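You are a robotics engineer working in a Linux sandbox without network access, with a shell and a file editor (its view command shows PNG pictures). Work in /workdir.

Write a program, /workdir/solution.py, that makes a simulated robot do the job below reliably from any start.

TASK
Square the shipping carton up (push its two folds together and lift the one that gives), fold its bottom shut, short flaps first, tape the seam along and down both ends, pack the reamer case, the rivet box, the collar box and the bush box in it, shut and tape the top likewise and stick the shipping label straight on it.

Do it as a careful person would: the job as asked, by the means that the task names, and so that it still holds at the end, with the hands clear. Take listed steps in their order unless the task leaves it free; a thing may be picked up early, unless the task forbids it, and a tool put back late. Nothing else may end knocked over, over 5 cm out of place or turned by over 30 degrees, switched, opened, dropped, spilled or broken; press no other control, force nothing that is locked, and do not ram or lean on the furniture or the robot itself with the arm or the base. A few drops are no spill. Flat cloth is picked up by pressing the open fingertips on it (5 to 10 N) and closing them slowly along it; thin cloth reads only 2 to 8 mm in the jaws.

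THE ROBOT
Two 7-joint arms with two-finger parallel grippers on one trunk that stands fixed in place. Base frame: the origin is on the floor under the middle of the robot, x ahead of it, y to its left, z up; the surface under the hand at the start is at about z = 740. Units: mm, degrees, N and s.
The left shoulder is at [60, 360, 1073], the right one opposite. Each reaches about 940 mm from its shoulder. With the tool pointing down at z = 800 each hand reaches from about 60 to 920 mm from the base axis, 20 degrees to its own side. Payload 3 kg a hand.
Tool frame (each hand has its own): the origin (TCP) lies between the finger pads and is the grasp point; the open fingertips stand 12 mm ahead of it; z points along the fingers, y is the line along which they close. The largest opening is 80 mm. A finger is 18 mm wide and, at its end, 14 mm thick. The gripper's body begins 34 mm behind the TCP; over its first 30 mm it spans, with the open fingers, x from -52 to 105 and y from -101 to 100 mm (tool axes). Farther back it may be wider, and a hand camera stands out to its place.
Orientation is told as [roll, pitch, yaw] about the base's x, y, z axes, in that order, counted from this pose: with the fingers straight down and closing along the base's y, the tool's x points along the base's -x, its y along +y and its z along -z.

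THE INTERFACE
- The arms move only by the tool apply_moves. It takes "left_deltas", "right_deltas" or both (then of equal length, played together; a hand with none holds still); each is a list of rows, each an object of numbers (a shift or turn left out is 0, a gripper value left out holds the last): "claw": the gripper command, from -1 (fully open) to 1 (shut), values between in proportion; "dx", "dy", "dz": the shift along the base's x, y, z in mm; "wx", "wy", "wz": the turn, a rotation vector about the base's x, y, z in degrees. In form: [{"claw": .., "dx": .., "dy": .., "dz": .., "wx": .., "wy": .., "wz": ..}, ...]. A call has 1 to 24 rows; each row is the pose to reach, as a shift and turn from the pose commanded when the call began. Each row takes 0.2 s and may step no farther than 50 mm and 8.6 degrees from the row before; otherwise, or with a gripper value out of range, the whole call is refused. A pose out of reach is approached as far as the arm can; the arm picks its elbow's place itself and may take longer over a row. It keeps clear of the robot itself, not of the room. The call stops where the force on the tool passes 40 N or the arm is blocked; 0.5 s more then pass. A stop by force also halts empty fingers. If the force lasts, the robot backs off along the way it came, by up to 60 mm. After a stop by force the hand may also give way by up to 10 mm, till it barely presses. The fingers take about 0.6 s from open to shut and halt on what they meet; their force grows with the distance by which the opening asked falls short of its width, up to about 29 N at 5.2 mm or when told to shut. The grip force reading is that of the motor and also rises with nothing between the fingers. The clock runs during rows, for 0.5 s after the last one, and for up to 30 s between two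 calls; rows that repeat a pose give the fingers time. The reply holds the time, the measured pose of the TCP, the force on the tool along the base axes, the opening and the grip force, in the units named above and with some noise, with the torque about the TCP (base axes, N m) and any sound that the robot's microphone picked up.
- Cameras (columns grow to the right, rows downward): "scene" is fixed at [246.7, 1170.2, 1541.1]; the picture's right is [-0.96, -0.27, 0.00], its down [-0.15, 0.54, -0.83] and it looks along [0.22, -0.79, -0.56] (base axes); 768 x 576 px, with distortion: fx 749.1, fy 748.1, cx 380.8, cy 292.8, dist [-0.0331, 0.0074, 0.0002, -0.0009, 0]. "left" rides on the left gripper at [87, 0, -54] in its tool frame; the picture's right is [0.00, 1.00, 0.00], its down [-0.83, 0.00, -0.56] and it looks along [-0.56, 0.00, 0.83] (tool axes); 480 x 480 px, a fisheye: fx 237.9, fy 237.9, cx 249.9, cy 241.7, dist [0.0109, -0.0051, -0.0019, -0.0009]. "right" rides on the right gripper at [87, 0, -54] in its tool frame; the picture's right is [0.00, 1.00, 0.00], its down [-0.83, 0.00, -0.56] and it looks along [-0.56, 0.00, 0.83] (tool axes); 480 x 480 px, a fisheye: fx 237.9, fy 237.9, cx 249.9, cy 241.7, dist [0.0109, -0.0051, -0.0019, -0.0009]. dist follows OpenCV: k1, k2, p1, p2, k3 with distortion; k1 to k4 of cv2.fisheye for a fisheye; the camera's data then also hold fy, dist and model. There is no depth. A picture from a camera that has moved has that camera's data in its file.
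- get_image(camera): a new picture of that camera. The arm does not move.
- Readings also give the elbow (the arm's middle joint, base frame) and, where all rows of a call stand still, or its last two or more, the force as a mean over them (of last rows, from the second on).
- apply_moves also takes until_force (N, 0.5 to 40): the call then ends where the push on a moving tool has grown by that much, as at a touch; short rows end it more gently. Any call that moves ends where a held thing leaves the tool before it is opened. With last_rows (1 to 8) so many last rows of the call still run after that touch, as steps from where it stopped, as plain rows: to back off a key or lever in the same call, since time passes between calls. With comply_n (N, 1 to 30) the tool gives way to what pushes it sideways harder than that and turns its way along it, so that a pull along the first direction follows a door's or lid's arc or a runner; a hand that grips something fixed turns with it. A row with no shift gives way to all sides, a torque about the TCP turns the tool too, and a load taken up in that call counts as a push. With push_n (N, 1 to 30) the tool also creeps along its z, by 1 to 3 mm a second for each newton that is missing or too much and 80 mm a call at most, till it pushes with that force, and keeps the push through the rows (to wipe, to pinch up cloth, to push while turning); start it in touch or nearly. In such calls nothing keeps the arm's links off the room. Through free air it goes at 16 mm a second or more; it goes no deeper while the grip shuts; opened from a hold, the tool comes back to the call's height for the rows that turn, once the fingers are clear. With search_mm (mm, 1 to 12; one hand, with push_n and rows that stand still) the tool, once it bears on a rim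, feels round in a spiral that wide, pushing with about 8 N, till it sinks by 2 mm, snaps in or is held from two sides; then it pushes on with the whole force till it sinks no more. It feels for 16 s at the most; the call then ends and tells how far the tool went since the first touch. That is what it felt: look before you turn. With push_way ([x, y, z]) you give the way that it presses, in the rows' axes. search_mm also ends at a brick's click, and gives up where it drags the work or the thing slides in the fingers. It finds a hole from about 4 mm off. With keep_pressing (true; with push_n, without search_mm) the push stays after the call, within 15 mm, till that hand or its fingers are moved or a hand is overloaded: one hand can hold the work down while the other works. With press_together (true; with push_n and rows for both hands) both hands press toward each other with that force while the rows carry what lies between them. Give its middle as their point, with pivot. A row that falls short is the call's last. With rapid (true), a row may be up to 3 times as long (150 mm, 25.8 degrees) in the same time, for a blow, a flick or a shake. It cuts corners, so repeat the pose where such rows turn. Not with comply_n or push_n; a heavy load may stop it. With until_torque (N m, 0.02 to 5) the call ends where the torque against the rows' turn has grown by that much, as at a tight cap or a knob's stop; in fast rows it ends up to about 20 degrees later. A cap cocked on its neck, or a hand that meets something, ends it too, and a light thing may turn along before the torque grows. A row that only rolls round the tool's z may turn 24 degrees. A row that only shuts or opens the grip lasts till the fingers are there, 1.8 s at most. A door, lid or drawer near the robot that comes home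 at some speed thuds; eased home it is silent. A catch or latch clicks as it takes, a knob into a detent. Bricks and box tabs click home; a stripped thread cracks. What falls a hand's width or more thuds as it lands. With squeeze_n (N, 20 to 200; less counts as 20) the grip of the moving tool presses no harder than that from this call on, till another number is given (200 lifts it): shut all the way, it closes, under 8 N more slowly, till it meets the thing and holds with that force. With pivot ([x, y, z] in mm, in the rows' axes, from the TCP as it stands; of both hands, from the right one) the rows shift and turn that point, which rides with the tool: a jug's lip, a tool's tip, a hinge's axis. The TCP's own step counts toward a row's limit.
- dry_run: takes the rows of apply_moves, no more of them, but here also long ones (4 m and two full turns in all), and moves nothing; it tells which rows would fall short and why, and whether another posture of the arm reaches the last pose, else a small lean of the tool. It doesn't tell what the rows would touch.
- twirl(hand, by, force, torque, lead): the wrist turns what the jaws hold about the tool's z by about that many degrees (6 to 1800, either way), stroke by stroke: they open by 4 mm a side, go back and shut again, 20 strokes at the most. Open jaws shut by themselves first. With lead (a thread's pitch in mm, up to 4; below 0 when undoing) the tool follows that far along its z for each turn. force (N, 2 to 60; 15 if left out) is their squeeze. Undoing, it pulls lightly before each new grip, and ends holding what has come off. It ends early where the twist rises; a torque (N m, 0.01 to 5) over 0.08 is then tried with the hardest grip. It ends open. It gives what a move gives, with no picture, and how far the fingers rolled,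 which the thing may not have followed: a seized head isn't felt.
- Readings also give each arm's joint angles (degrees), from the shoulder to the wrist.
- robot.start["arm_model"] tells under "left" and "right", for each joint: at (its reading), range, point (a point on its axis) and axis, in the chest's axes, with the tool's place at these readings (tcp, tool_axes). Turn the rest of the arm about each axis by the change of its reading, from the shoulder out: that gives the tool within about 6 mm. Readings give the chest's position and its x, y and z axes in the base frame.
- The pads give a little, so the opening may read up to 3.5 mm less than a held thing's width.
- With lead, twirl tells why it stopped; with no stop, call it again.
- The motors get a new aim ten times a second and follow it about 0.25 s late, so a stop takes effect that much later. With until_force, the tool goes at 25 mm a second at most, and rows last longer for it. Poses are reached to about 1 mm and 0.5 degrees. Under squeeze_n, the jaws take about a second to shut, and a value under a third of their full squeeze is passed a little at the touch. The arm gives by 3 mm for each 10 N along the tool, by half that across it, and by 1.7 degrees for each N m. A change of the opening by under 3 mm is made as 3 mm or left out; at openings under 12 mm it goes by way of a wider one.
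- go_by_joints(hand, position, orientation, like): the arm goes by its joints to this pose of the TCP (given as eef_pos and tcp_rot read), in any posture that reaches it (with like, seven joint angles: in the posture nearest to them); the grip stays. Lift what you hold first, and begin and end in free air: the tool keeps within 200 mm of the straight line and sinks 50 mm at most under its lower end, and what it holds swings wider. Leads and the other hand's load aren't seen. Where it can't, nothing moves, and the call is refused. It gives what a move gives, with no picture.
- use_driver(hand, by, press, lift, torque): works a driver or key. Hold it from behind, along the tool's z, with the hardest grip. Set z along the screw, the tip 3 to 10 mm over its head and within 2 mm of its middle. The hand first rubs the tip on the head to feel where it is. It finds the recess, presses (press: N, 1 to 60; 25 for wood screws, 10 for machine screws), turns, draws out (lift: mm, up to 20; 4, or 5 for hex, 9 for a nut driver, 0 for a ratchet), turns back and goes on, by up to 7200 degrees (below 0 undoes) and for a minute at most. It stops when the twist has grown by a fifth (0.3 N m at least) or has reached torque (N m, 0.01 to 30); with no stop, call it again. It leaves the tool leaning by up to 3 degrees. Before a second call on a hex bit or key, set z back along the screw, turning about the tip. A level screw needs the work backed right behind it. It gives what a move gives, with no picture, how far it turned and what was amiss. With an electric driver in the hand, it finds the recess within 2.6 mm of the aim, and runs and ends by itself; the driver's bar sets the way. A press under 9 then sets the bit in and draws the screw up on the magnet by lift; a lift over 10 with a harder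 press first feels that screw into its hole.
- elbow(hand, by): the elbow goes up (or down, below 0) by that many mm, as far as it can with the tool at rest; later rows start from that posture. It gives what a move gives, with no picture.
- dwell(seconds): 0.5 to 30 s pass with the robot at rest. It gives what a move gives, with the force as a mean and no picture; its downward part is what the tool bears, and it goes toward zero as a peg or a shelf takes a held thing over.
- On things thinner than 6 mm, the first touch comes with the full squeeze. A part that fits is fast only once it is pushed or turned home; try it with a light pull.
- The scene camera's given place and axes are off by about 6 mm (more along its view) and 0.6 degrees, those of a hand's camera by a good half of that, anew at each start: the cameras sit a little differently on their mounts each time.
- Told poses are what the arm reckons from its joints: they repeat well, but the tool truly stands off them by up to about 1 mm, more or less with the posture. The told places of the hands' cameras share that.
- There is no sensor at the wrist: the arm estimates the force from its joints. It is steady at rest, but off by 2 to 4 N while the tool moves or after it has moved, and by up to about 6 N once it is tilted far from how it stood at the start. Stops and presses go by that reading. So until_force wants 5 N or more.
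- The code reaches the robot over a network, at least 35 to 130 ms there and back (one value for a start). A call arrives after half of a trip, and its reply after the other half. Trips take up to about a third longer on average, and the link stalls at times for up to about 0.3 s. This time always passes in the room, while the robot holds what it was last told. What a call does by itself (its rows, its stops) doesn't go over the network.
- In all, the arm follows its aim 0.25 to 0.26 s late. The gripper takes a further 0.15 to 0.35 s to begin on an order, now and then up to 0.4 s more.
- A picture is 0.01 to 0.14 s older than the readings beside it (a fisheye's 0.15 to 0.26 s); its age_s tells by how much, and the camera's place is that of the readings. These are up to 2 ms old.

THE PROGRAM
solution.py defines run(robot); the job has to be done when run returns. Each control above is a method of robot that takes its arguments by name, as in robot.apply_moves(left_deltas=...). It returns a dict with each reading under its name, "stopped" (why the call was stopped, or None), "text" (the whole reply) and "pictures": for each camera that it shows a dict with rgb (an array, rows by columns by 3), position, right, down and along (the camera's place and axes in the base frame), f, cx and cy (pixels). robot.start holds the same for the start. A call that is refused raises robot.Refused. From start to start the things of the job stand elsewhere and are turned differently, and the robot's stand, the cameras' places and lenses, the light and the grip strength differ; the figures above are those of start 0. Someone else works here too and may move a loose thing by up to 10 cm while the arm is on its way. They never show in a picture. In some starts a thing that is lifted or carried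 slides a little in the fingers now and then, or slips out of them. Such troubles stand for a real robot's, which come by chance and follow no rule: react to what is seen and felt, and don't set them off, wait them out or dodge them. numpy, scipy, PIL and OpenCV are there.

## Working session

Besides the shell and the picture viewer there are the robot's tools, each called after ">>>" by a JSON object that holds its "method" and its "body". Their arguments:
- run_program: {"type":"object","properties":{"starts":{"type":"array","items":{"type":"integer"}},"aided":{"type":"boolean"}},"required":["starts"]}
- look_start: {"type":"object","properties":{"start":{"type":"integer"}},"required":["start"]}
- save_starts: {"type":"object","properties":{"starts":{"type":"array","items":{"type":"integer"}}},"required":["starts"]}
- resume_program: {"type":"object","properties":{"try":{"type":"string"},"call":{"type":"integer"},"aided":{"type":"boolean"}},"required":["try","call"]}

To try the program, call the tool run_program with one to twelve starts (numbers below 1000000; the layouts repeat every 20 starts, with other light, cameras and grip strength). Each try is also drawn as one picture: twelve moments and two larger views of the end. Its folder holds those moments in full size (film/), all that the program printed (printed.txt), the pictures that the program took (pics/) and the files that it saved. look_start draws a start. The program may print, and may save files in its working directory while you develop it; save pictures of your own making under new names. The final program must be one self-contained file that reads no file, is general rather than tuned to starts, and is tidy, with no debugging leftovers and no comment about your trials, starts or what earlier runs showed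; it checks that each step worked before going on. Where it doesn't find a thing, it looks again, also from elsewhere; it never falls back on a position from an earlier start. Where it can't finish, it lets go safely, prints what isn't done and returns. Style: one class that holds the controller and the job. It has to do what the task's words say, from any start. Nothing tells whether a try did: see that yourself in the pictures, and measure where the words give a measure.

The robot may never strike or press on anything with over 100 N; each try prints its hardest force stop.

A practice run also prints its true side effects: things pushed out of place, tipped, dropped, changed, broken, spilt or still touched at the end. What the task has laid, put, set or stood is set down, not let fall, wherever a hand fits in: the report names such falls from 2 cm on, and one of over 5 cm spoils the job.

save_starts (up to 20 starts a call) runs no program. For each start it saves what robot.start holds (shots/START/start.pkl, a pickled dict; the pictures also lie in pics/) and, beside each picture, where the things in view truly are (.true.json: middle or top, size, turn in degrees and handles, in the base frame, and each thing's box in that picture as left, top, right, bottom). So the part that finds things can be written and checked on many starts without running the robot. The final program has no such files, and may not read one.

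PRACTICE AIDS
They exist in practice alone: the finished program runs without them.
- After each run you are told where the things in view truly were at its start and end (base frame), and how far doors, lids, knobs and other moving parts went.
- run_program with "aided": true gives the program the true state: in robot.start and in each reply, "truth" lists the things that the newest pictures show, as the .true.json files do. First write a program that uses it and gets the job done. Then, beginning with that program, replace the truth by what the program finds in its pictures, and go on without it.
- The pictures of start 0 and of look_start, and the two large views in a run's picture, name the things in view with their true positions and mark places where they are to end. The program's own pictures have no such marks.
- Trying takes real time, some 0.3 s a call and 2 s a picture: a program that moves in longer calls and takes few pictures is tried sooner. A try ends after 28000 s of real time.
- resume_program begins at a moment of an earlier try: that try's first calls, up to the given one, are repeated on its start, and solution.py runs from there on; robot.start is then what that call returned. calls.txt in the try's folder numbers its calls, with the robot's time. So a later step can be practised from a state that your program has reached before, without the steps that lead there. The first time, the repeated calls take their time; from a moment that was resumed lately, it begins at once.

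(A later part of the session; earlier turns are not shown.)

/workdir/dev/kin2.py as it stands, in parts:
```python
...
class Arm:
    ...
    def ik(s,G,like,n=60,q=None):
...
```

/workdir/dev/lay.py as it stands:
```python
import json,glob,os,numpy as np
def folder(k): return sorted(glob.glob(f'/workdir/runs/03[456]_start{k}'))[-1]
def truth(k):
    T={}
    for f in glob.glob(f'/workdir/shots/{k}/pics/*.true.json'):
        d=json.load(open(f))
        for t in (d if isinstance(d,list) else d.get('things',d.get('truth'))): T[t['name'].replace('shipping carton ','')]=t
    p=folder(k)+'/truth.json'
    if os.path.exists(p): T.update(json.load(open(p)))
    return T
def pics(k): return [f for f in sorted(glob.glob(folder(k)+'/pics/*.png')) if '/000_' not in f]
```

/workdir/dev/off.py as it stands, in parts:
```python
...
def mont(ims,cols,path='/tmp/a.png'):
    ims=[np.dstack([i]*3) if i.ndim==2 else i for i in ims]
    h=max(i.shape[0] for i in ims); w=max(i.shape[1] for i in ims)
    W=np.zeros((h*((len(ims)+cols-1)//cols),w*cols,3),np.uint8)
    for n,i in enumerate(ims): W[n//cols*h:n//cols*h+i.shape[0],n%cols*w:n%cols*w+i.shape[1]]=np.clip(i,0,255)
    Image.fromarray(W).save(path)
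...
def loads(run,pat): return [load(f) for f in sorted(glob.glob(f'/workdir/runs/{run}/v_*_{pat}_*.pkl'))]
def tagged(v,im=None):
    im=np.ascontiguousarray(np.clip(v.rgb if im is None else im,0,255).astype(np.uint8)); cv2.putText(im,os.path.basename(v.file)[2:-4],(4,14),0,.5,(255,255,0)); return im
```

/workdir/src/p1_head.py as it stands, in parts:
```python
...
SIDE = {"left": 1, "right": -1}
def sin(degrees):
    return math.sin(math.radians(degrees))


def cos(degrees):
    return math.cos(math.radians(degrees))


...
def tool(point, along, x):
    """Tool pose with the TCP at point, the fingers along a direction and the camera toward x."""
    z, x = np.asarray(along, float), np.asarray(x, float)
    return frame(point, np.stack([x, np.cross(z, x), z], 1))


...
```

```bash
cd /workdir/dev; cat d4.py | head -30; cat > k3.py <<'E'
from kin2 import *
rng=np.random.default_rng(0)
def pose(h,x,y,z,a,t=45):
    # a: lean of 'up' toward the robot
    out=Y*SIDE[h]; up=np.array([-sin(a),0,cos(a)])
    zz,xx=-(out*sin(t)+up*cos(t)),out*cos(t)-up*sin(t)
    return tool((x,y,z),zz,xx)
def margin(A,q): return np.minimum(q-A.rng[:,0],A.rng[:,1]-q)
A=Arm('left')
for x,y,z in ((470,175,845),(520,142,850),(550,230,850)):
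  for a,t in ((45,45),(35,45),(25,45),(35,55)):
    G=pose('left',x,y,z,a,t); S=[]
    for k in range(60):
        q,e,P=A.ik(G,rng.uniform(A.rng[:,0],A.rng[:,1]),50)
        if e<1: S.append((margin(A,q).min(),q,P[3]))
    S.sort(key=lambda s:-s[0]); print(x,y,z,a,t,len(S))
    shown=[]
    for m,q,el in S:
        if all(np.abs(q-p).max()>50 for p in shown) and len(shown)<4: shown.append(q); print('    ',int(m),q.astype(int),el.astype(int))
E
time python3 k3.py
```

```text
from off import *
D=pickle.load(open('scenes.pkl','rb'))
class R:
    start={h+k:v for h in HANDS for k,v in (('_eef_pos',[400,0,1000]),('_tcp_rot',[0,0,0]))}
def setup(k):
    import copy; s=Packer(R); s.__dict__.update(copy.deepcopy(D[k])); s.choose_spot(); return s
class Stop(Exception): pass
def fake(s):
    s.aim['left']=s.aside('left'); s.H=[]
    def travel(left=None,right=None,height=0,**k):
        if left is not None: s.aim['left']=left; s.H.append(round(height))
    def move(left=None,right=None,**k):
        if left is not None: s.aim['left']=left if isinstance(left,np.ndarray) else left[-1]
        return k.get('until_force')==7
    s.travel,s.move=travel,move; s.look=lambda *a:[]; s.find_box=lambda *a,**k:None; s.stand_by=lambda *a,**k:None
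    s.opening=lambda h:s.w
    op=s.pick
    def pick(n,g): s.w=g.span; s.out.append(f'{n[:3]} {g.room:.0f}'); return op(n,g)
    s.pick=pick; s.grip=lambda *a:s.w; s.out=[]
    od=s.drag
    def drag(n): b=s.boxes[n]; od(n); s.out.append(f'DRAG {n[:3]} {b[:2,3].round()}->{s.boxes[n][:2,3].round()}')
    s.drag=drag
if __name__=='__main__':
  for k in range(20):
    s=setup(k); t=time.time(); fake(s)
    try: s.make_room()
    except Trouble as e: s.out.append(str(e))
    print(k,s.out,'| pack room',[round(s.best_grasp(n,True).room) for n in s.boxes],[h for h in s.H if h>900 and h!=1060],f'{time.time()-t:.1f}s')
470 175 845 45 45 7
     14 [ 103   54  -73  159  147   82 -185] [  74   77 1236]
     10 [ 120  -37 -111  147  137   23  108] [ 235  508 1304]
     4 [ -87   94   58  145 -141   18  -29] [ 142  668 1002]
     1 [  90  -97 -121  146 -139   20  -33] [132 666 988]
470 175 845 35 45 26
     22 [ 104  -74 -118  141 -141    7   -3] [ 210  646 1117]
     22 [ -76   76   61  142 -137    8   -8] [ 204  651 1106]
     18 [  97   41  -74  155  132   73 -183] [ 108  124 1294]
     16 [ -75  -60  103  157  140   86 -171] [  66   63 1210]
470 175 845 25 45 26
     32 [ -67   63   57  139 -125    0   -4] [ 239  613 1175]
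     23 [  63   14  -46  150  113   48 -184] [ 172  267 1365]
     20 [ -82  -45  103  153  123   75 -170] [ 108  113 1281]
     19 [   3   10   13  149  111   37 -189] [ 194  333 1369]
470 175 845 35 55 19
     19 [ -94  -39  109  154  126   84 -188] [ 154  142 1298]
     19 [  85   39  -70  154  126   84 -188] [ 154  142 1297]
     16 [ 104  -77 -106  157   31  -16 -167] [ 216  643 1116]
     15 [ -75   79   75  156   39  -17 -174] [ 216  644 1110]
520 142 850 45 45 8
     17 [  98   54  -71  149  146   77 -182] [  97   79 1235]
     15 [ -79  -59  107  149  148   79 -178] [  84   64 1210]
     8 [ 106  -90 -115  135 -144   15  -14] [ 222  640 1037]
     0 [ -78   98   63  137 -138   21  -28] [195 644 988]
520 142 850 35 45 21
     27 [  89   38  -67  145  129   65 -181] [ 139  139 1300]
     26 [ -82  -54  106  147  136   77 -171] [ 102   80 1236]
     18 [ -68   80   63  134 -130   11  -13] [ 245  628 1089]
     11 [  38   16  -19  142  123   43 -197] [ 203  279 1355]
520 142 850 25 45 32
     32 [ -59   64   57  133 -112    0  -12] [ 275  585 1168]
     30 [ -92  -38  111  143  119   65 -169] [ 144  141 1300]
     29 [  49   17  -30  140  111   44 -179] [ 197  261 1352]
     27 [ 100   70  -78  146  134   90 -153] [  84   46 1160]
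520 142 850 35 55 25
     21 [ 117  -77 -122  128 -126   -5  -16] [ 266  611 1098]
     21 [-105  -33  120  144  123   73 -187] [ 183  177 1314]
     18 [ -60   75   59  124 -145   -7    6] [ 277  601 1110]
     17 [ 115  -73 -111  150    3  -15 -137] [ 263  607 1133]
550 230 850 45 45 19
     23 [ -94  -62  106  148  140   91 -182] [ 162   75 1197]
     19 [ 103  -79 -120  131 -128    0  -28] [ 203  653 1088]
     14 [ 112  -59 -107  132  125    2  104] [ 240  592 1213]
     12 [ -72   70   66  151    0  -20 -145] [ 224  632 1147]
550 230 850 35 45 23
     23 [  71   36  -65  143  118   71 -185] [ 198  177 1305]
     22 [ -65   62   52  130 -111  -10  -26] [ 244  610 1173]
     21 [ 115  -63 -124  123 -140  -11    6] [ 253  602 1173]
     20 [ 109  -61 -113  150   -1  -12 -129] [ 228  613 1192]
550 230 850 25 45 23
     32 [ 106  -65 -119  141  -60    3  -71] [ 214  631 1166]
     31 [  82   61  -77  142  121   91 -165] [ 179   88 1209]
     31 [ -96  -66  101  142  124   95 -163] [ 173   74 1183]
     28 [ 130  -29 -122  138   83   20 -180] [ 238  463 1325]
550 230 850 35 55 28
     30 [ -72   62   73  142   51    4 -178] [ 222  614 1196]
     30 [  78   68  -74  143  133  107 -174] [ 200   81 1168]
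     24 [ -78   74   62  145  -33    1 -112] [ 195  653 1118]
     23 [ 101  -75 -117  145  -34    1 -110] [ 195  654 1116]
real	0m7.649s
user	0m7.741s
sys	0m0.057s
```

```bash
cd /workdir; f(){ sed -n "$2" runs/$1/log.txt | sed 's/Q\[[^]]*\]//g; s/  */ /g; s/\[ /[/g; s/stops so far.*//' | cut -c1-210; echo; }; f 051_start34 176,222p; f 051_start33 472,500p;  f 051_start33 548,575p
```

```text
STEP tape #173
#174 t=362.0 stand_by L [480 409 1060] [0 0 -50] F[1 -1 2] M[0.09, 0.2, -0.1] o80 R [480 -270 1060] [0 0 50] F[1 0 -2] M[-0.15, 0.08, 0.14] o80 
#175 t=366.6 go_by_joints L [480 409 1060] [0 0 -50] F[-1 -2 1] M[0.11, 0.06, -0.02] o80 
#176 t=369.6 hover_gun R [413 -447 959] [0 0 15] F[0 -1 0] M[-0.02, -0.07, -0.02] o56 
 SEEN red tape gun [324.1 -469.1 769. ] 13.2 fit [0.71] err [-0.9 -0.1] 0.2 tilt 0
#178 t=372.2 lift_gun R [375 -458 829] [0 0 13] F[2 1 0] M[-0.29, 0.13, 0.0] o50 
#179 t=375.4 lift_gun R [376 -457 769] [0 0 13] F[0 -2 1] M[0.08, -0.01, 0.03] o50 
#180 t=377.6 lift_gun R [376 -457 769] [0 0 13] F[0 -1 1] M[-0.19, -0.62, 0.0] o22 
#181 t=380.4 lift_gun R [375 -457 1000] [0 0 13] F[1 0 -6] M[-0.28, 0.33, -0.07] o22 
#182 t=385.2 feel_roller R [479 -120 957] [96 82 6] F[6 2 22] M[0.3, 1.64, 0.28] o29 
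#183 t=387.6 feel_roller R [479 -120 950] [96 85 6] F[3 2 1] M[0.18, 0.84, 0.39] o30 stopped in row 9 (right hand): the force on the tool changed by as much as was asked; the commanded pose now lies on the row'
#184 t=388.8 feel_roller L [480 410 1060] [0 0 -50] F[-1 -2 0] M[0.16, 0.05, -0.11] o80 R [479 -120 950] [96 85 6] F[3 2 1] M[0.22, 0.87, 0.37] o30 
#185 t=390.4 feel_roller R [477 -121 1137] [90 79 1] F[3 3 -8] M[0.31, 0.16, 0.14] o22 
#186 t=394.0 find_carton L [602 190 1066] [0 -18 -135] F[1 -1 0] M[0.03, 0.23, -0.06] o80 
#188 t=397.4 find_carton L [478 251 1054] [0 -11 -90] F[1 0 1] M[-0.03, 0.16, -0.19] o80 
 CARTON [475.8 64.8] yaw -0.7 moved 2 flaps [52 52 92 92] shear 2 fit 0.47; [476.7 63.2] yaw -1.9 moved 3 flaps [52 54 92 92] shear 1 fit 0.47; err [1.2 -2.3] Bb=50 fbf=52 ftf=2 lbf=88 ltf=0 lw=88 rbf=88
#190 t=401.0 stand_by L [480 410 1060] [0 0 -50] F[0 -1 0] M[0.04, 0.17, -0.17] o80 
#191 t=403.8 run_tape L [427 64 992] [0 -30 -52] F[0 -1 0] M[0.11, 0.11, -0.07] o60 
#192 t=405.4 run_tape L [428 64 946] [0 -30 -52] F[0 0 8] M[0.13, 0.08, -0.18] o60 
#193 t=407.4 run_tape L [428 64 933] [0 -31 -52] F[1 -1 22] M[0.05, 0.21, -0.24] o59 
#194 t=410.4 run_tape R [622 58 1068] [90 83 -2] F[4 1 -5] M[-0.04, 0.1, 0.27] o22 
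#195 t=413.1 run_tape R [594 59 1069] [91 82 -1] F[4 1 -6] M[0.16, 0.17, 0.21] o22 
#196 t=415.7 run_tape R [592 59 1109] [91 82 -1] F[5 4 -7] M[0.3, 0.13, 0.31] o22 
#197 t=418.3 run_tape R [589 59 1125] [91 81 0] F[4 4 -8] M[0.38, 0.13, 0.24] o22 
#198 t=420.8 run_tape R [528 61 1125] [90 77 -2] F[10 1 -5] M[0.02, -0.95, 0.16] o25 
#199 t=423.4 run_tape L [479 122 951] [0 -50 -92] F[1 -1 4] M[0.22, 0.38, -0.08] o60 
#200 t=425.2 run_tape L [479 122 933] [0 -51 -92] F[-2 0 21] M[0.18, 0.48, -0.3] o80 
#201 t=430.7 run_tape R [306 68 1095] [90 48 -2] F[10 1 -4] M[0.27, -0.69, 0.27] o25 
#202 t=432.1 run_tape R [271 68 1088] [90 45 -3] F[17 1 -7] M[0.16, -0.67, 0.36] o25 
#203 t=437.5 run_tape R [186 73 1026] [90 20 -2] F[4 2 -5] M[0.16, 0.36, 0.28] o23 
#204 t=440.3 run_tape R [169 73 977] [90 9 -2] F[2 3 -3] M[0.12, 0.21, 0.36] o22 
#205 t=442.4 run_tape R [177 73 977] [90 9 -2] F[3 3 -5] M[0.11, 0.15, 0.24] o22 
#206 t=445.4 run_tape R [178 73 933] [90 8 -2] F[3 1 -1] M[0.03, -0.56, 0.21] o23 heard: rip
#207 t=447.0 run_tape R [197 72 977] [90 24 -2] F[2 1 -4] M[0.29, 0.04, 0.01] o0 stopped in row 4 (right hand): the held thing left the tool; the commanded pose is now the measured one
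MISHAP stopped in row 4 (right hand): the held thing left the tool
#208 PIC scene Bb=90.2 Bw=92.6 carton [426.0, 166.0, 866.0] yaw 174.0 tilt 90 fbf=90.2 ftf=2.8 lbf=89.9 ltf=0.0 lw=87.4 rw=87.4
#211 t=448.6 let_go L [479 122 933] [0 -51 -92] F[1 -2 5] M[0.37, 0.35, -0.06] o80 
#212 t=450.1 let_go L [480 161 965] [0 -51 -92] F[2 0 -1] M[-0.08, 0.22, -0.31] o80 
#213 t=451.5 let_go R [197 72 977] [90 24 -2] F[2 0 -3] M[0.33, 0.11, 0.04] o20 
#214 t=455.6 let_go R [195 24 977] [90 24 -2] F[1 3 -3] M[0.29, -0.03, 0.05] o20 
#215 t=458.4 let_go L [480 410 1067] [0 0 -50] F[1 -1 0] M[0.03, 0.27, -0.09] o80 
#216 t=459.3 go_by_joints L [480 409 1060] [0 0 -50] F[2 -1 1] M[0.09, 0.28, 0.0] o80 
#217 t=463.8 let_go R [480 -271 1060] [0 0 50] F[-2 -1 -1] M[-0.07, -0.24, 0.02] o20 
#218 t=465.8 go_by_joints R [480 -271 1060] [0 0 50] F[1 1 -1] M[-0.25, 0.03, 0.01] o20 
#219 t=469.4 find_carton L [602 190 1066] [0 -18 -135] F[2 0 1] M[-0.09, 0.19, -0.17] o80 R [353 -58 1067] [0 -18 45] F[2 -1 -2] M[0.08, 0.04, 0.05] o20 
 CARTON [413. 89.4] yaw -5.7 moved 69 flaps [48 48 88 92] shear 1 fit 0.32; err [-1.5 -0.6] Bb=90 Bt=-0 fbf=90 lbf=90 lw=87 rbf=90
#222 t=472.9 find_carton L [538 214 1066] [0 -18 -135] F[1 -3 0] M[0.19, 0.2, -0.2] o80 R [288 -35 1066] [0 -18 45] F[0 0 -1] M[-0.03, 0.01, 0.07] o20 

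STEP tape #482
#483 t=1007.5 stand_by L [480 392 1060] [0 0 -50] F[0 1 2] M[-0.39, -0.01, -0.01] o80 R [480 -289 1060] [0 0 50] F[1 0 -1] M[-0.01, 0.22, 0.01] o80 
#484 t=1011.8 go_by_joints L [480 392 1060] [0 0 -50] F[1 3 1] M[-0.42, 0.05, 0.01] o80 
#485 t=1014.9 hover_gun R [404 -378 959] [0 0 9] F[2 1 0] M[-0.03, 0.15, 0.09] o56 
 SEEN red tape gun [318.1 -390.7 769. ] 8.9 fit [0.71] err [-3.9 -0.7] 0.9 tilt 0
#487 t=1017.6 lift_gun R [370 -383 829] [0 0 9] F[1 0 0] M[-0.02, 0.19, 0.01] o50 
#488 t=1020.8 lift_gun R [371 -384 769] [0 0 9] F[2 0 -2] M[-0.07, 0.23, 0.14] o50 
#489 t=1022.8 lift_gun R [371 -384 769] [0 0 9] F[2 0 -1] M[-0.14, 0.18, 0.07] o22 
#490 t=1025.7 lift_gun R [370 -383 998] [0 0 9] F[2 0 -6] M[-0.24, 0.5, 0.11] o22 
#491 t=1029.7 feel_roller R [511 -138 1042] [94 80 4] F[2 2 -4] M[0.05, -0.12, 0.7] o23 stopped in row 17 (right hand): the force on the tool passed its limit at 43 N (the readings are from after the stop); the
MISHAP stopped in row 17 (right hand): the force on the tool passed its limit at 43 N (the readings are from after the stop)
#492 PIC scene Bb=90.0 Bt=49.4 Bw=91.2 carton [505.0, 131.0, 792.0] yaw -1.0 tilt 90 ftf=51.6 ltf=87.9 lw=88.8 rtf=87.8 rw=88.8
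#495 t=1030.9 let_go R [511 -138 1042] [94 80 4] F[2 2 -2] M[0.03, -0.06, 0.66] o23 
#496 t=1035.3 lay_gun R [370 -382 998] [0 0 9] F[2 2 -4] M[-0.33, 0.47, 0.01] o22 
#497 t=1037.7 lay_gun R [369 -381 785] [0 -1 11] F[-2 2 0] M[-0.08, 0.0, 0.87] o24 
#498 t=1039.3 lay_gun R [368 -381 770] [1 -1 10] F[-4 1 6] M[0.21, -0.09, 0.56] o24 
#499 t=1041.9 lay_gun R [367 -381 771] [1 -2 10] F[2 0 -1] M[-0.07, 0.22, 0.1] o58 
#500 t=1043.6 lay_gun R [370 -382 918] [0 0 9] F[2 0 -1] M[0.01, 0.4, 0.12] o58 
#501 t=1044.8 let_go L [480 392 1060] [0 0 -50] F[1 0 2] M[0.0, 0.26, 0.06] o80 
#502 t=1045.6 let_go L [480 392 1060] [0 0 -50] F[1 0 2] M[-0.01, 0.24, 0.05] o80 
#503 t=1047.3 let_go R [370 -382 919] [0 0 9] F[3 0 -1] M[-0.06, 0.29, 0.1] o78 
#504 t=1048.7 let_go R [370 -382 969] [0 0 9] F[2 0 -1] M[-0.06, 0.21, 0.13] o78 
#505 t=1050.1 let_go L [480 392 1060] [0 0 -50] F[0 1 2] M[-0.24, 0.21, 0.08] o80 
#506 t=1050.9 go_by_joints L [480 392 1060] [0 0 -50] F[0 1 2] M[-0.24, 0.22, 0.1] o80 
#507 t=1053.3 let_go R [479 -288 1059] [0 0 50] F[2 0 -1] M[-0.02, 0.18, 0.07] o78 
#508 t=1054.9 go_by_joints R [480 -288 1060] [0 0 50] F[1 0 -1] M[0.0, 0.17, 0.06] o78 
#509 t=1058.5 find_carton L [630 178 993] [0 -18 -135] F[-1 -1 1] M[-0.25, -0.06, -0.03] o80 R [379 -72 994] [0 -18 45] F[1 1 -1] M[-0.23, 0.24, 0.15] o78 
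 CARTON [504.3 52.8] yaw 0.4 moved 0 flaps [52 50 90 88] shear 0 fit 0.43; err [-0.7 -1.2] Bb=90 Bt=49 ftf=52 ltf=88 lw=89 rbf=90 rtf=88
#512 t=1061.7 find_carton L [629 178 993] [0 -18 -135] F[0 -1 1] M[0.06, -0.02, 0.03] o80 R [379 -72 994] [0 -18 45] F[2 0 -1] M[-0.17, 0.23, 0.19] o78 

#564 t=1173.8 run_tape R [298 51 1012] [90 47 1] F[2 3 3] M[0.06, -1.17, 0.78] o22 heard: rip 
#565 t=1179.2 run_tape R [215 50 942] [90 19 0] F[2 3 -6] M[-0.1, -0.04, 0.83] o22 
#566 t=1181.8 run_tape R [203 50 903] [90 10 0] F[2 1 -6] M[-0.03, -0.06, 0.82] o22 
#567 t=1183.8 run_tape R [209 51 903] [90 11 0] F[-7 2 -7] M[-0.03, 0.47, 0.67] o22 heard: rip 
#568 t=1186.8 run_tape R [209 51 859] [90 11 0] F[-7 2 -6] M[-0.05, 0.4, 0.53] o22 heard: rip, snap, rip 
#569 t=1188.5 run_tape R [251 50 928] [90 35 1] F[-1 2 -6] M[-0.02, 0.27, 0.55] o22 
#570 t=1189.9 run_tape R [275 51 947] [90 44 1] F[-1 2 -6] M[-0.14, 0.28, 0.59] o22 heard: snap, rip 
#571 t=1192.1 run_tape R [304 51 1066] [90 65 1] F[0 2 -7] M[0.03, -0.01, 0.6] o22 heard: snap 
#572 t=1194.7 run_tape L [502 216 978] [0 -50 -90] F[-1 -3 1] M[0.1, -0.06, 0.21] o80 R [482 -178 1081] [90 85 1] F[2 2 -7] M[0.01, -0.21, 0.73] o22 
#573 t=1198.9 lay_gun R [371 -382 999] [0 0 10] F[1 0 -3] M[-0.21, 0.47, 0.11] o22 
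#574 t=1201.2 lay_gun R [371 -382 806] [0 0 10] F[0 0 0] M[0.07, 0.06, 0.03] o0 stopped in row 9 (right hand): the held thing left the tool; the commanded pose is now the measured one 
MISHAP stopped in row 9 (right hand): the held thing left the tool
#575 PIC scene Bt=90.2 Bw=91.2 carton [506.0, 131.0, 792.0] yaw -1.0 tilt 90 ftf=90.3 ltf=90.0 lw=88.8 rtf=90.0 rw=88.8
#578 t=1202.8 let_go L [501 216 977] [0 -50 -90] F[-2 -2 1] M[0.13, -0.07, 0.4] o80 
#579 t=1204.2 let_go L [500 254 1009] [0 -50 -90] F[-2 -1 1] M[-0.03, -0.07, 0.08] o80 
#580 t=1205.9 let_go R [371 -382 806] [0 0 10] F[1 1 0] M[-0.09, 0.09, 0.09] o20 
#581 t=1207.3 let_go R [371 -382 857] [0 0 10] F[1 0 0] M[-0.09, 0.16, 0.07] o20 
#582 t=1210.7 let_go L [480 391 1060] [0 0 -50] F[0 2 2] M[-0.31, -0.1, 0.15] o80 
#583 t=1212.0 go_by_joints L [480 391 1059] [0 0 -50] F[1 1 1] M[-0.38, 0.1, 0.14] o80 
#584 t=1214.9 let_go R [480 -288 1060] [0 0 50] F[1 0 0] M[-0.14, 0.14, 0.1] o20 
#585 t=1216.2 go_by_joints R [480 -288 1060] [0 0 50] F[1 0 0] M[0.01, 0.13, 0.08] o20 
#586 t=1219.8 find_carton L [629 178 993] [0 -18 -135] F[0 -2 1] M[0.17, 0.12, 0.09] o80 R [379 -72 993] [0 -18 45] F[2 1 -1] M[-0.18, 0.14, 0.22] o20 
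#589 t=1224.0 find_carton L [504 237 981] [0 -11 -90] F[0 1 2] M[-0.17, 0.0, 0.0] o80 R [505 -132 982] [0 -11 90] F[2 1 -1] M[-0.18, 0.09, 0.21] o20 
 CARTON [505.6 52.6] yaw -0.6 moved 1 flaps [58 72 90 56] shear 0 fit 0.33; [505.8 52.9] yaw -0.2 moved 1 flaps [76 58 90 90] shear -1 fit 0.32; err [-0.7 -1.1] Bb=90 Bt=90 fbf=90 ftf=90 ltf=90 lw=89 rtf=90
#592 t=1229.3 find_carton L [630 177 993] [0 -18 -135] F[-1 0 2] M[-0.12, -0.14, 0.3] o80 R [381 -72 994] [0 -18 45] F[1 1 0] M[-0.15, 0.0, 0.12] o20 
 CARTON [505.7 53.3] yaw -0.1 moved 0 flaps [80 76 92 92] shear -1 fit 0.36; err [-0.8 -0.7] Bt=90 ftf=90 ltf=90 lw=89 rtf=90
 TAPE 1.0
STEP stick_label #594
```

```bash
cd /workdir; for r in runs/04[3-9]* runs/05*; do echo == $r; awk '/^STEP/{on=($2=="tape")} on&&/CARTON|TAPE/' $r/log.txt | sed 's/  */ /g; s/\[ /[/g; s/flaps \[[^]]*\]//g; s/shear [-0-9]*//g; s/Bb=.*//; s/Bt=.*//' | cut -c1-170; done 2>/dev/null | head -90
```

```text
== runs/043_start16
== runs/044_start16
== runs/045_start16
== runs/046_start24
== runs/046_start28
== runs/046_start32
== runs/046_start37
== runs/047_start24
== runs/047_start37
== runs/048_start23
== runs/048_start37
== runs/049_start37
== runs/050_start37
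 CARTON [474.4 71.4] yaw 0.8 moved 1   fit 0.53; [475.8 71.1] yaw 0.1 moved 1   fit 0.54; err [-0.2 -0.4] 
 CARTON [476.2 68.7] yaw 1.8 moved 2   fit 0.38; err [-0.8 1.2] 
 TAPE 1.0
 CARTON [472.5 75. ] yaw 1.7 moved 1   fit 0.51; [472.2 74. ] yaw 1.7 moved 1   fit 0.53; err [-1.3 1. ] 
 CARTON [473.8 73.7] yaw 1.5 moved 2   fit 0.36; err [-0.2 1.2] 
 TAPE 1.0
== runs/051_start23
 CARTON [520.2 49.4] yaw -1.2 moved 2   fit 0.53; [521.3 49.7] yaw -0.9 moved 1   fit 0.55; err [-0.2 1.2] 
 CARTON [523.2 48.6] yaw 0.8 moved 2   fit 0.37; err [1.2 2.6] 
 TAPE 1.0
== runs/051_start33
 CARTON [505.6 47.7] yaw 1.2 moved 4   fit 0.49; [507.3 46.9] yaw 0.6 moved 3   fit 0.49; err [-1.7 -3.6] 
 CARTON [509.8 54.7] yaw -2.8 moved 8   fit 0.35; err [-1.7 -1.8] 
 TAPE 0.0
 CARTON [510.4 54.9] yaw -2.7 moved 6   fit 0.33; err [-1.1 -1.6] 
 CARTON [510.3 54.6] yaw -3.1 moved 0   fit 0.34; err [-1.2 -1.9] 
 TAPE 0.0
 CARTON [510.5 54.3] yaw -2.7 moved 0   fit 0.34; err [-1. -2.2] 
 CARTON [507.5 53.3] yaw -2.7 moved 3   fit 0.37; [509.8 52.7] yaw -3.9 moved 2   fit 0.38; err [-1.7 -3.8] 
 CARTON [511.8 56.3] yaw -2.5 moved 4   fit 0.36; err [-0.7 -0.2] 
 TAPE 1.0
 CARTON [504.3 52.8] yaw 0.4 moved 0   fit 0.43; err [-0.7 -1.2] 
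 CARTON [503.6 52.7] yaw 0.1 moved 1   fit 0.43; [504.3 52.7] yaw -0.1 moved 0   fit 0.45; err [-0.7 -1.3] 
 TAPE 0.0
 CARTON [504.2 52.8] yaw 0.3 moved 0   fit 0.44; err [-0.8 -1.2] 
 CARTON [502.9 53.8] yaw 0.1 moved 2   fit 0.46; [503.1 52.9] yaw 0.4 moved 1   fit 0.47; err [-1.9 -1.1] 
 CARTON [505.6 52.6] yaw -0.6 moved 1   fit 0.33; [505.8 52.9] yaw -0.2 moved 1   fit 0.32; err [-0.7 -1.1] 
 CARTON [505.7 53.3] yaw -0.1 moved 0   fit 0.36; err [-0.8 -0.7] 
 TAPE 1.0
== runs/051_start34
 CARTON [475.8 64.8] yaw -0.7 moved 2   fit 0.47; [476.7 63.2] yaw -1.9 moved 3   fit 0.47; err [1.2 -2.3] 
 CARTON [413. 89.4] yaw -5.7 moved 69   fit 0.32; err [-1.5 -0.6] 
 CARTON [416. 89.4] yaw -5.5 moved 3   fit 0.31; err [1.5 -0.6] 
 TAPE 0.0
 CARTON [413.3 89.7] yaw -6.0 moved 69   fit 0.31; err [-1.2 -0.3] 
 CARTON [415.6 89.4] yaw -5.4 moved 2   fit 0.31; err [1.1 -0.6] 
 TAPE 0.0
 CARTON [413.9 89.4] yaw -5.5 moved 68   fit 0.31; err [-0.6 -0.6] 
 CARTON [415.8 89. ] yaw -5.3 moved 2   fit 0.29; [416.1 88.7] yaw -7.1 moved 2   fit 0.31; err [1.6 -1.3] 
 TAPE 0.0
== runs/051_start38
 CARTON [527.9 35.2] yaw -0.7 moved 2   fit 0.52; [529.6 34.6] yaw -1.2 moved 2   fit 0.53; err [0.1 -1.4] 
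 CARTON [531. 40.9] yaw 0.1 moved 6   fit 0.39; err [0. 1.4] 
 TAPE 1.0
 CARTON [530.1 37.7] yaw 0.4 moved 1   fit 0.50; [530.1 37.4] yaw 0.6 moved 0   fit 0.48; err [-0.4 2.4] 
 CARTON [531.4 36.1] yaw 0.5 moved 2   fit 0.36; err [-0.1 1.1] 
 TAPE 1.0
```

```bash
cd /workdir/dev; cat off.py; ls ../runs/051_start33 | grep -i "mishap"; ls ../runs/051_start34 | grep -i "mishap"
```

```text
import sys,glob,json,pickle,time,os,numpy as np
sys.path.insert(0,'/workdir/dev')
import lay
from PIL import Image
np.set_printoptions(precision=2,suppress=True,linewidth=200)
src=''.join(open(f).read() for f in sorted(glob.glob('/workdir/src/p[1-4]*.py')))
exec(compile(src,'sol','exec'))
def picture(path):
    c=json.load(open(path.replace('.png','.json'))); c['rgb']=np.array(Image.open(path).convert('RGB')); return c
def survey_views(k,mount=None):
    out=[]; wood={}
    for i,f in enumerate(lay.pics(k)):
        h='left' if 'left' in f else 'right'; p=picture(f)
        v=make_view(p,0 if i<2 else 80); v.hand=h; v.rgb=p['rgb']; out.append(v)
        if h not in wood: wood[h]=wood_colour(v)
        v.colours-=wood[h]; v.kinds=classify(v.colours)
        if mount: v.pose=v.told@mount[h]
    return out
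def mont(ims,cols,path='/tmp/a.png'):
    ims=[np.dstack([i]*3) if i.ndim==2 else i for i in ims]
    h=max(i.shape[0] for i in ims); w=max(i.shape[1] for i in ims)
    W=np.zeros((h*((len(ims)+cols-1)//cols),w*cols,3),np.uint8)
    for n,i in enumerate(ims): W[n//cols*h:n//cols*h+i.shape[0],n%cols*w:n%cols*w+i.shape[1]]=np.clip(i,0,255)
    Image.fromarray(W).save(path)
def load(f):
    d=pickle.load(open(f,'rb')); v=make_view(d['picture'],d['opening']); v.pose=v.told@d['mount']; v.colours-=d['wood']; v.kinds=classify(v.colours)
    v.hand=d['hand']; v.rgb=d['picture']['rgb']; v.d=d; v.T={t['name'].replace('shipping carton ',''):t for t in d['truth'] or []}; v.file=f; return v
def loads(run,pat): return [load(f) for f in sorted(glob.glob(f'/workdir/runs/{run}/v_*_{pat}_*.pkl'))]
def tagged(v,im=None):
    im=np.ascontiguousarray(np.clip(v.rgb if im is None else im,0,255).astype(np.uint8)); cv2.putText(im,os.path.basename(v.file)[2:-4],(4,14),0,.5,(255,255,0)); return im
v_033_mishap_left.pkl
v_034_mishap_right.pkl
v_095_mishap_left.pkl
v_096_mishap_right.pkl
v_203_mishap_left.pkl
v_204_mishap_right.pkl
v_290_mishap_left.pkl
v_291_mishap_right.pkl
v_353_mishap_left.pkl
v_354_mishap_right.pkl
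v_406_mishap_left.pkl
v_407_mishap_right.pkl
v_429_mishap_left.pkl
v_430_mishap_right.pkl
v_493_mishap_left.pkl
v_494_mishap_right.pkl
v_576_mishap_left.pkl
v_577_mishap_right.pkl
v_627_mishap_left.pkl
v_628_mishap_right.pkl
v_032_mishap_left.pkl
v_033_mishap_right.pkl
v_113_mishap_left.pkl
v_114_mishap_right.pkl
v_209_mishap_left.pkl
v_210_mishap_right.pkl
v_241_mishap_left.pkl
v_242_mishap_right.pkl
v_273_mishap_left.pkl
v_274_mishap_right.pkl
v_308_mishap_left.pkl
v_309_mishap_right.pkl
```

```bash
cd /workdir/dev; cat > m1.py <<'E'
from off import *
V=loads('051_start33','mishap')+loads('051_start34','mishap')
V=[v for v in V if v.d['n'] in (493,494,209,210)]
mont([tagged(v) for v in V],4)
for v in V:
    t=v.T.get('red tape gun'); print(v.d['n'],v.d['tool'][:3,3],t)
E
python3 m1.py; cd ..; grep -l "gun" runs/0[34]*/v_* 2>/dev/null | grep -v "find_\|survey\|look_over\|hover\|make_room\|slide\|set_aside\|mishap\|pack\|label" | sed 's/v_[0-9]*_//' | sort | uniq -c | tail -20
```

```text
493 [ 479.9  392.1 1060.2] {'name': 'red tape gun', 'centre': [540.0, -145.0, 898.0], 'size': [307.0, 125.0, 58.0], 'yaw': -53.0, 'tilt': 84, 'foot_top_z': [738.0, 1058.0], 'handles': [[515.0, -136.0, 989.0]]}
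494 [ 510.9 -137.8 1042.4] {'name': 'red tape gun', 'centre': [540.0, -145.0, 898.0], 'size': [307.0, 125.0, 58.0], 'yaw': -53.0, 'tilt': 84, 'foot_top_z': [738.0, 1058.0], 'handles': [[515.0, -136.0, 989.0]]}
209 [479.1 122.1 933.4] {'name': 'red tape gun', 'centre': [352.0, 72.0, 957.0], 'size': [307.0, 125.0, 58.0], 'yaw': 1.0, 'tilt': 90, 'foot_top_z': [870.0, 1044.0], 'handles': [[262.0, 70.0, 924.0]]}
210 [197.1  72.4 977.4] {'name': 'red tape gun', 'centre': [352.0, 72.0, 957.0], 'size': [307.0, 125.0, 58.0], 'yaw': 1.0, 'tilt': 90, 'foot_top_z': [870.0, 1044.0], 'handles': [[262.0, 70.0, 924.0]]}
      1 runs/047_start24/full-d_right.pkl
      1 runs/047_start24/full-s_left.pkl
      1 runs/047_start24/full-s_right.pkl
      2 runs/047_start24/gunheld_right.pkl
      6 runs/047_start24/held_left.pkl
      1 runs/047_start24/laid_right.pkl
      1 runs/047_start24/lying-d_left.pkl
      1 runs/047_start24/lying-d_right.pkl
      1 runs/047_start24/lying-s_left.pkl
      1 runs/047_start24/lying-s_right.pkl
      2 runs/047_start24/open-d_left.pkl
      2 runs/047_start24/open-d_right.pkl
      2 runs/047_start24/open-s_left.pkl
      2 runs/047_start24/open-s_right.pkl
      1 runs/047_start24/pressed_right.pkl
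      1 runs/047_start24/spread-d_left.pkl
      1 runs/047_start24/spread-d_right.pkl
      1 runs/047_start24/spread-s_left.pkl
      1 runs/047_start24/spread-s_right.pkl
      3 runs/047_start37/held_left.pkl
```

View /tmp/a.png

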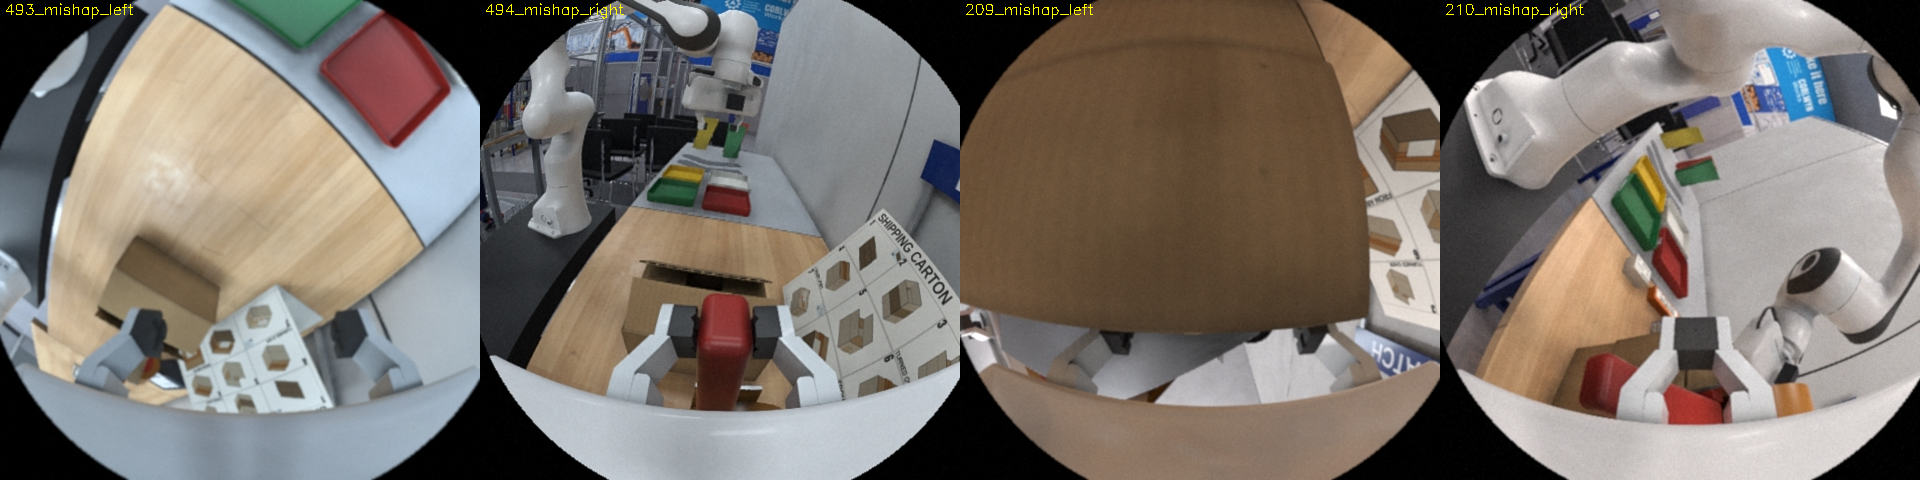

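```bash
cd /workdir/dev; cat > m1.py <<'E'
from off import *
V=loads('047_start24','gunheld')+loads('047_start24','laid')+loads('051_start33','hover_gun')[:1]
mont([tagged(v) for v in V],4)
for v in V:
    t=v.T.get('red tape gun'); print(v.d['n'],v.d['tool'][:3,3],t)
E
python3 m1.py
```

```text
137 [ 470.7 -533.3  999.1] {'name': 'red tape gun', 'centre': [517.0, -522.0, 999.0], 'size': [307.0, 125.0, 58.0], 'yaw': -8.0, 'tilt': 0, 'foot_top_z': [969.0, 1029.0], 'handles': [[422.0, -526.0, 999.0]]}
314 [ 472.8 -533.5  998.2] {'name': 'red tape gun', 'centre': [519.0, -522.0, 998.0], 'size': [307.0, 125.0, 58.0], 'yaw': -7.0, 'tilt': 0, 'foot_top_z': [968.0, 1028.0], 'handles': [[424.0, -527.0, 999.0]]}
369 [421.   93.4 953.7] None
159 [ 407.9 -377.   958.7] {'name': 'red tape gun', 'centre': [412.0, -359.0, 769.0], 'size': [307.0, 125.0, 58.0], 'yaw': 7.0, 'tilt': 0, 'foot_top_z': [740.0, 798.0], 'handles': [[321.0, -387.0, 769.0]]}
```

View /tmp/a.png

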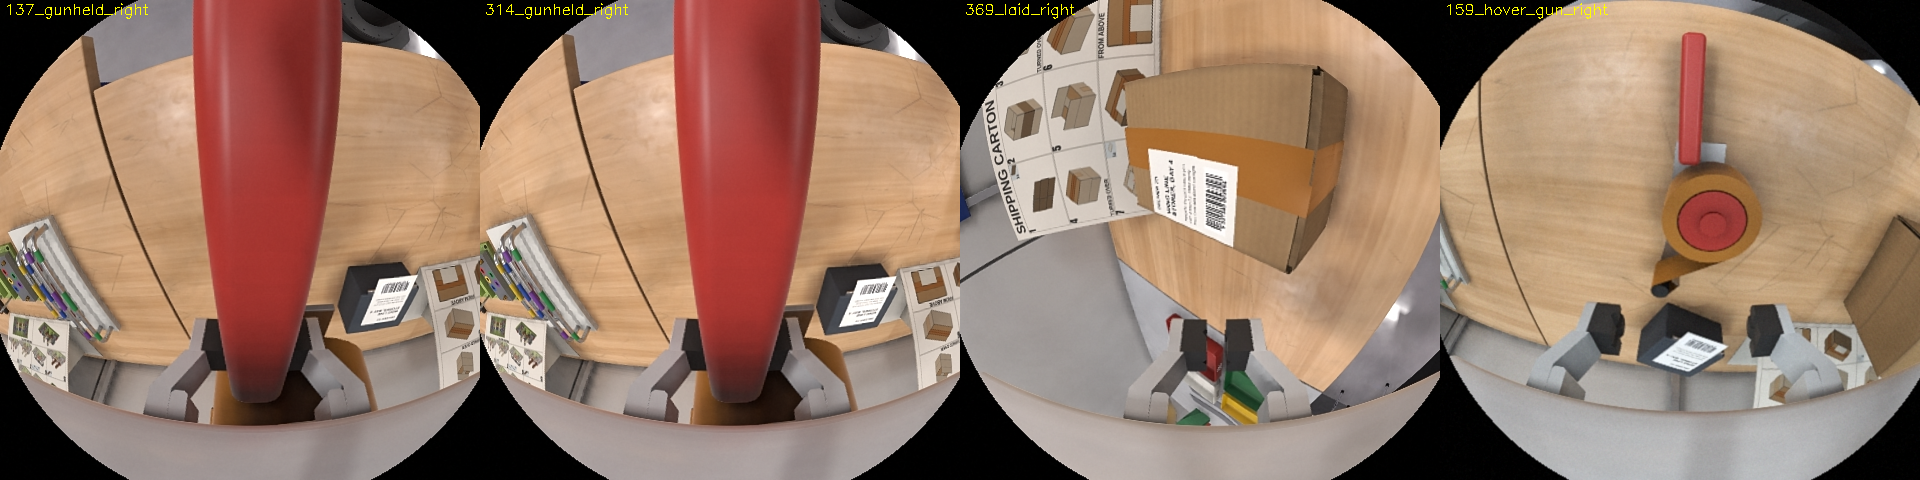

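```bash
cd /workdir; f(){ sed -n "$2" runs/$1/log.txt | sed 's/Q\[[^]]*\]//g; s/  */ /g; s/\[ /[/g; s/stops so far.*//' | cut -c1-170; echo; }; f 051_start33 165,204p;  f 051_start38 186,216p
```

```text
#162 t=339.9 lift_gun R [370 -382 769] [0 0 7] F[0 0 5] M[0.24, 0.42, 0.05] o22 
#163 t=342.7 lift_gun R [370 -382 999] [0 0 7] F[2 -1 -5] M[0.02, 0.42, -0.08] o22 
#164 t=347.3 feel_roller R [507 -138 949] [91 80 1] F[2 2 -6] M[0.07, -0.1, 0.65] o22 
#165 t=350.6 feel_roller R [507 -138 940] [91 80 1] F[1 3 -7] M[0.04, -0.12, 0.63] o22 stopped in row 14 (right hand): the force on the tool changed by as much as was ask
#166 t=351.8 feel_roller L [480 392 1060] [0 0 -50] F[0 2 0] M[-0.06, -0.06, -0.08] o80 R [507 -138 940] [91 80 1] F[1 3 -7] M[0.04, -0.11, 0.64] o22 
#167 t=353.4 feel_roller R [506 -138 1136] [89 80 -1] F[2 3 -7] M[0.1, -0.12, 0.57] o22 
#168 t=357.0 find_carton L [633 174 1066] [0 -18 -135] F[-1 0 -1] M[-0.19, -0.07, 0.05] o80 
#170 t=360.2 find_carton L [509 234 1054] [0 -11 -90] F[0 1 -1] M[-0.04, 0.02, -0.01] o80 
 CARTON [505.6 47.7] yaw 1.2 moved 4 flaps [54 54 92 90] shear 1 fit 0.49; [507.3 46.9] yaw 0.6 moved 3 flaps [52 54 92 90] shear 2 fit 0.49; err [-1.7 -3.6] Bb=51 fbf=52
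#172 t=363.8 stand_by L [479 393 1060] [0 0 -50] F[-1 1 0] M[-0.08, -0.21, 0.26] o80 
#173 t=366.6 run_tape L [458 45 991] [0 -30 -50] F[-1 0 1] M[0.0, 0.09, 0.25] o60 
#174 t=368.2 run_tape L [460 45 948] [-1 -30 -49] F[0 -2 12] M[-0.31, 0.63, 0.48] o61 
#175 t=370.3 run_tape L [458 45 933] [0 -30 -50] F[-1 0 17] M[-0.05, 0.25, 0.13] o59 
#176 t=373.3 run_tape R [654 48 1060] [86 84 -3] F[2 2 -6] M[-0.02, -0.08, 0.67] o22 
#177 t=375.9 run_tape R [627 46 1061] [87 82 -3] F[10 2 -7] M[0.1, -1.29, 0.61] o23 heard: rip
#178 t=378.5 run_tape R [627 46 1100] [85 82 -5] F[8 2 -7] M[-0.07, -1.22, 0.44] o23 heard: rip
#179 t=381.1 run_tape R [621 48 1116] [89 82 -1] F[4 3 -6] M[0.17, -0.43, 0.61] o22 
#180 t=383.6 run_tape R [558 47 1118] [90 80 1] F[3 2 0] M[0.09, -0.29, 0.78] o22 heard: rip, rip
#181 t=386.2 run_tape L [507 106 950] [0 -50 -90] F[0 -4 1] M[0.21, 0.11, 0.23] o60 
#182 t=388.0 run_tape L [507 105 933] [0 -50 -90] F[-4 -5 18] M[0.18, 0.23, 0.36] o80 
#183 t=393.4 run_tape R [331 45 1089] [90 48 0] F[4 2 4] M[0.0, -1.11, 0.72] o22 heard: rip, rip, rip
#184 t=394.7 run_tape R [304 45 1085] [90 46 1] F[3 2 4] M[0.1, -1.16, 0.69] o22 
#185 t=400.1 run_tape R [221 43 1015] [90 19 0] F[2 3 -6] M[0.01, 0.2, 0.59] o22 
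#186 t=402.5 run_tape R [208 44 976] [90 10 0] F[3 2 -6] M[-0.06, 0.02, 0.81] o22 
#187 t=404.6 run_tape R [214 44 975] [90 11 0] F[-7 3 -6] M[-0.06, 0.7, 0.65] o22 
#188 t=407.6 run_tape R [214 44 932] [90 11 1] F[-4 3 -5] M[-0.06, 0.4, 0.68] o22 
#189 t=409.2 run_tape R [256 44 1000] [90 35 0] F[1 3 -6] M[0.0, 0.16, 0.49] o22 
#190 t=410.7 run_tape R [279 44 1019] [90 44 0] F[0 2 -7] M[0.06, 0.34, 0.67] o22 
#191 t=412.0 run_tape R [299 44 1032] [90 52 0] F[-3 3 -7] M[0.11, 0.55, 0.53] o22 heard: snap
#192 t=414.3 run_tape R [310 44 1138] [90 64 0] F[2 2 -7] M[0.03, -0.07, 0.55] o22 
#193 t=416.7 run_tape L [506 210 1051] [0 -50 -90] F[-2 -1 1] M[0.21, -0.08, 0.1] o80 R [488 -185 1153] [91 85 1] F[2 3 -6] M[-0.1, -0.14, 0.58] o22 
#194 t=421.0 lay_gun R [370 -382 999] [0 0 8] F[2 2 -4] M[-0.25, 0.56, -0.05] o22 
#195 t=423.6 lay_gun R [369 -383 784] [0 0 7] F[3 0 -4] M[-0.16, 0.59, -0.03] o22 
#196 t=425.3 lay_gun R [369 -383 769] [0 0 7] F[3 0 -5] M[-0.26, 0.66, 0.08] o22 stopped in row 5 (right hand): the force on the tool changed by as much as was asked; the
#197 t=426.7 lay_gun R [369 -383 769] [0 0 7] F[4 0 1] M[-0.05, 0.42, 0.02] o56 
#198 t=428.9 lay_gun R [371 -382 918] [0 0 7] F[2 1 0] M[-0.08, 0.29, 0.11] o56 
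#199 t=432.9 find_carton L [632 172 1066] [0 -18 -135] F[0 -1 2] M[-0.06, 0.27, -0.03] o80 R [384 -78 1066] [0 -18 45] F[2 1 0] M[-0.22, 0.29, -0.09] o56 
 CARTON [509.8 54.7] yaw -2.8 moved 8 flaps [80 88 90 90] shear 4 fit 0.35; err [-1.7 -1.8] Bb=90 fbf=90 ftf=2 lbf=90 ltf=0 lw=89 rbf=90
 TAPE 0.0
MISHAP the tape does not run along the seam and down both ends

#180 t=357.2 feel_roller R [532 -158 949] [90 80 0] F[-5 -2 -2] M[-0.34, -0.17, -0.27] o22 
#181 t=360.2 feel_roller R [532 -158 940] [90 80 0] F[-5 -3 -2] M[-0.24, -0.11, -0.25] o22 stopped in row 12 (right hand): the force on the tool changed by as much as was
#182 t=361.2 feel_roller L [480 372 1060] [0 0 -50] F[0 -1 1] M[0.08, 0.08, -0.07] o80 R [532 -158 940] [90 80 0] F[-5 -3 -2] M[-0.23, -0.12, -0.28] o22 
#183 t=362.8 feel_roller R [532 -158 1137] [90 80 0] F[-4 -2 -4] M[0.01, -0.03, -0.18] o22 
#184 t=366.3 find_carton L [654 161 1066] [0 -18 -135] F[-1 0 1] M[-0.02, -0.17, -0.04] o80 
#186 t=369.4 find_carton L [529 221 1055] [0 -11 -90] F[-1 -2 -1] M[0.07, -0.17, 0.2] o80 
 CARTON [527.9 35.2] yaw -0.7 moved 2 flaps [54 52 92 90] shear 1 fit 0.52; [529.6 34.6] yaw -1.2 moved 2 flaps [52 52 92 90] shear 2 fit 0.53; err [0.1 -1.4] Bb=50 fbf=5
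#188 t=372.8 stand_by L [480 372 1060] [0 0 -50] F[1 -3 0] M[0.27, 0.04, 0.1] o80 
#189 t=375.6 run_tape L [480 34 991] [0 -30 -51] F[1 -2 2] M[0.16, 0.13, 0.15] o60 
#190 t=377.1 run_tape L [481 35 945] [0 -30 -52] F[0 -1 7] M[0.11, 0.08, 0.24] o60 
#191 t=379.1 run_tape L [481 34 933] [0 -30 -52] F[-1 -1 18] M[0.1, 0.38, 0.09] o60 
#192 t=382.0 run_tape R [676 31 1060] [88 84 -3] F[-2 -4 -3] M[-0.24, -0.14, -0.06] o22 
#193 t=384.6 run_tape R [649 31 1061] [89 82 -2] F[4 -3 -2] M[-0.26, -1.2, -0.12] o22 heard: rip
#194 t=387.2 run_tape R [648 31 1101] [88 82 -3] F[2 -3 -5] M[-0.02, -1.09, -0.31] o22 heard: rip, rip
#195 t=389.7 run_tape R [643 32 1117] [89 82 -2] F[-1 -3 -1] M[-0.07, -0.4, -0.15] o22 
#196 t=392.1 run_tape R [580 34 1119] [89 80 -2] F[-2 -2 5] M[-0.36, -0.22, -0.15] o22 heard: rip, rip
#197 t=394.6 run_tape L [531 93 951] [0 -50 -92] F[0 -2 0] M[0.2, 0.03, 0.14] o60 
#198 t=396.4 run_tape L [531 93 932] [0 -50 -92] F[-2 -1 19] M[0.17, 0.37, 0.08] o80 
#199 t=401.8 run_tape R [354 39 1089] [90 48 -1] F[-2 -1 8] M[-0.34, -1.1, -0.17] o22 heard: rip, rip, rip, rip
#200 t=402.9 run_tape R [326 39 1086] [90 46 -1] F[-1 -1 6] M[-0.33, -0.98, -0.06] o22 heard: rip
#201 t=408.2 run_tape R [243 41 1015] [90 19 -1] F[-4 -2 -2] M[-0.33, 0.12, -0.23] o22 
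#202 t=410.6 run_tape R [230 41 976] [90 10 -1] F[-2 -3 -4] M[-0.05, 0.16, -0.01] o22 
#203 t=412.6 run_tape R [236 42 976] [90 11 -1] F[-14 -2 -3] M[-0.08, 0.59, -0.47] o22 heard: rip
#204 t=415.5 run_tape R [237 41 932] [90 11 -1] F[-11 -2 0] M[-0.48, 0.51, -0.27] o22 heard: rip
#205 t=417.1 run_tape R [278 40 1000] [90 35 -2] F[-5 -3 -4] M[-0.06, 0.22, -0.32] o22 
#206 t=418.4 run_tape R [302 39 1019] [90 44 -1] F[-6 -2 -4] M[-0.13, 0.24, -0.29] o22 
#207 t=419.6 run_tape R [321 39 1032] [90 51 -1] F[-8 -3 -3] M[-0.18, 0.54, -0.37] o22 heard: snap
#208 t=421.9 run_tape R [331 39 1139] [90 65 -1] F[-3 -2 -4] M[-0.18, 0.02, -0.12] o22 
#209 t=424.4 run_tape L [533 198 1051] [0 -50 -91] F[0 -2 -1] M[-0.01, 0.04, 0.39] o80 R [503 -195 1154] [88 85 -3] F[-4 -2 -3] M[-0.24, -0.13, -0.19] o22 
#210 t=428.6 lay_gun R [346 -468 999] [0 0 -3] F[0 2 -3] M[-0.34, 0.43, -0.06] o22 
#211 t=431.7 lay_gun R [346 -468 783] [0 0 -3] F[2 0 -4] M[-0.16, 0.57, -0.07] o22 
```

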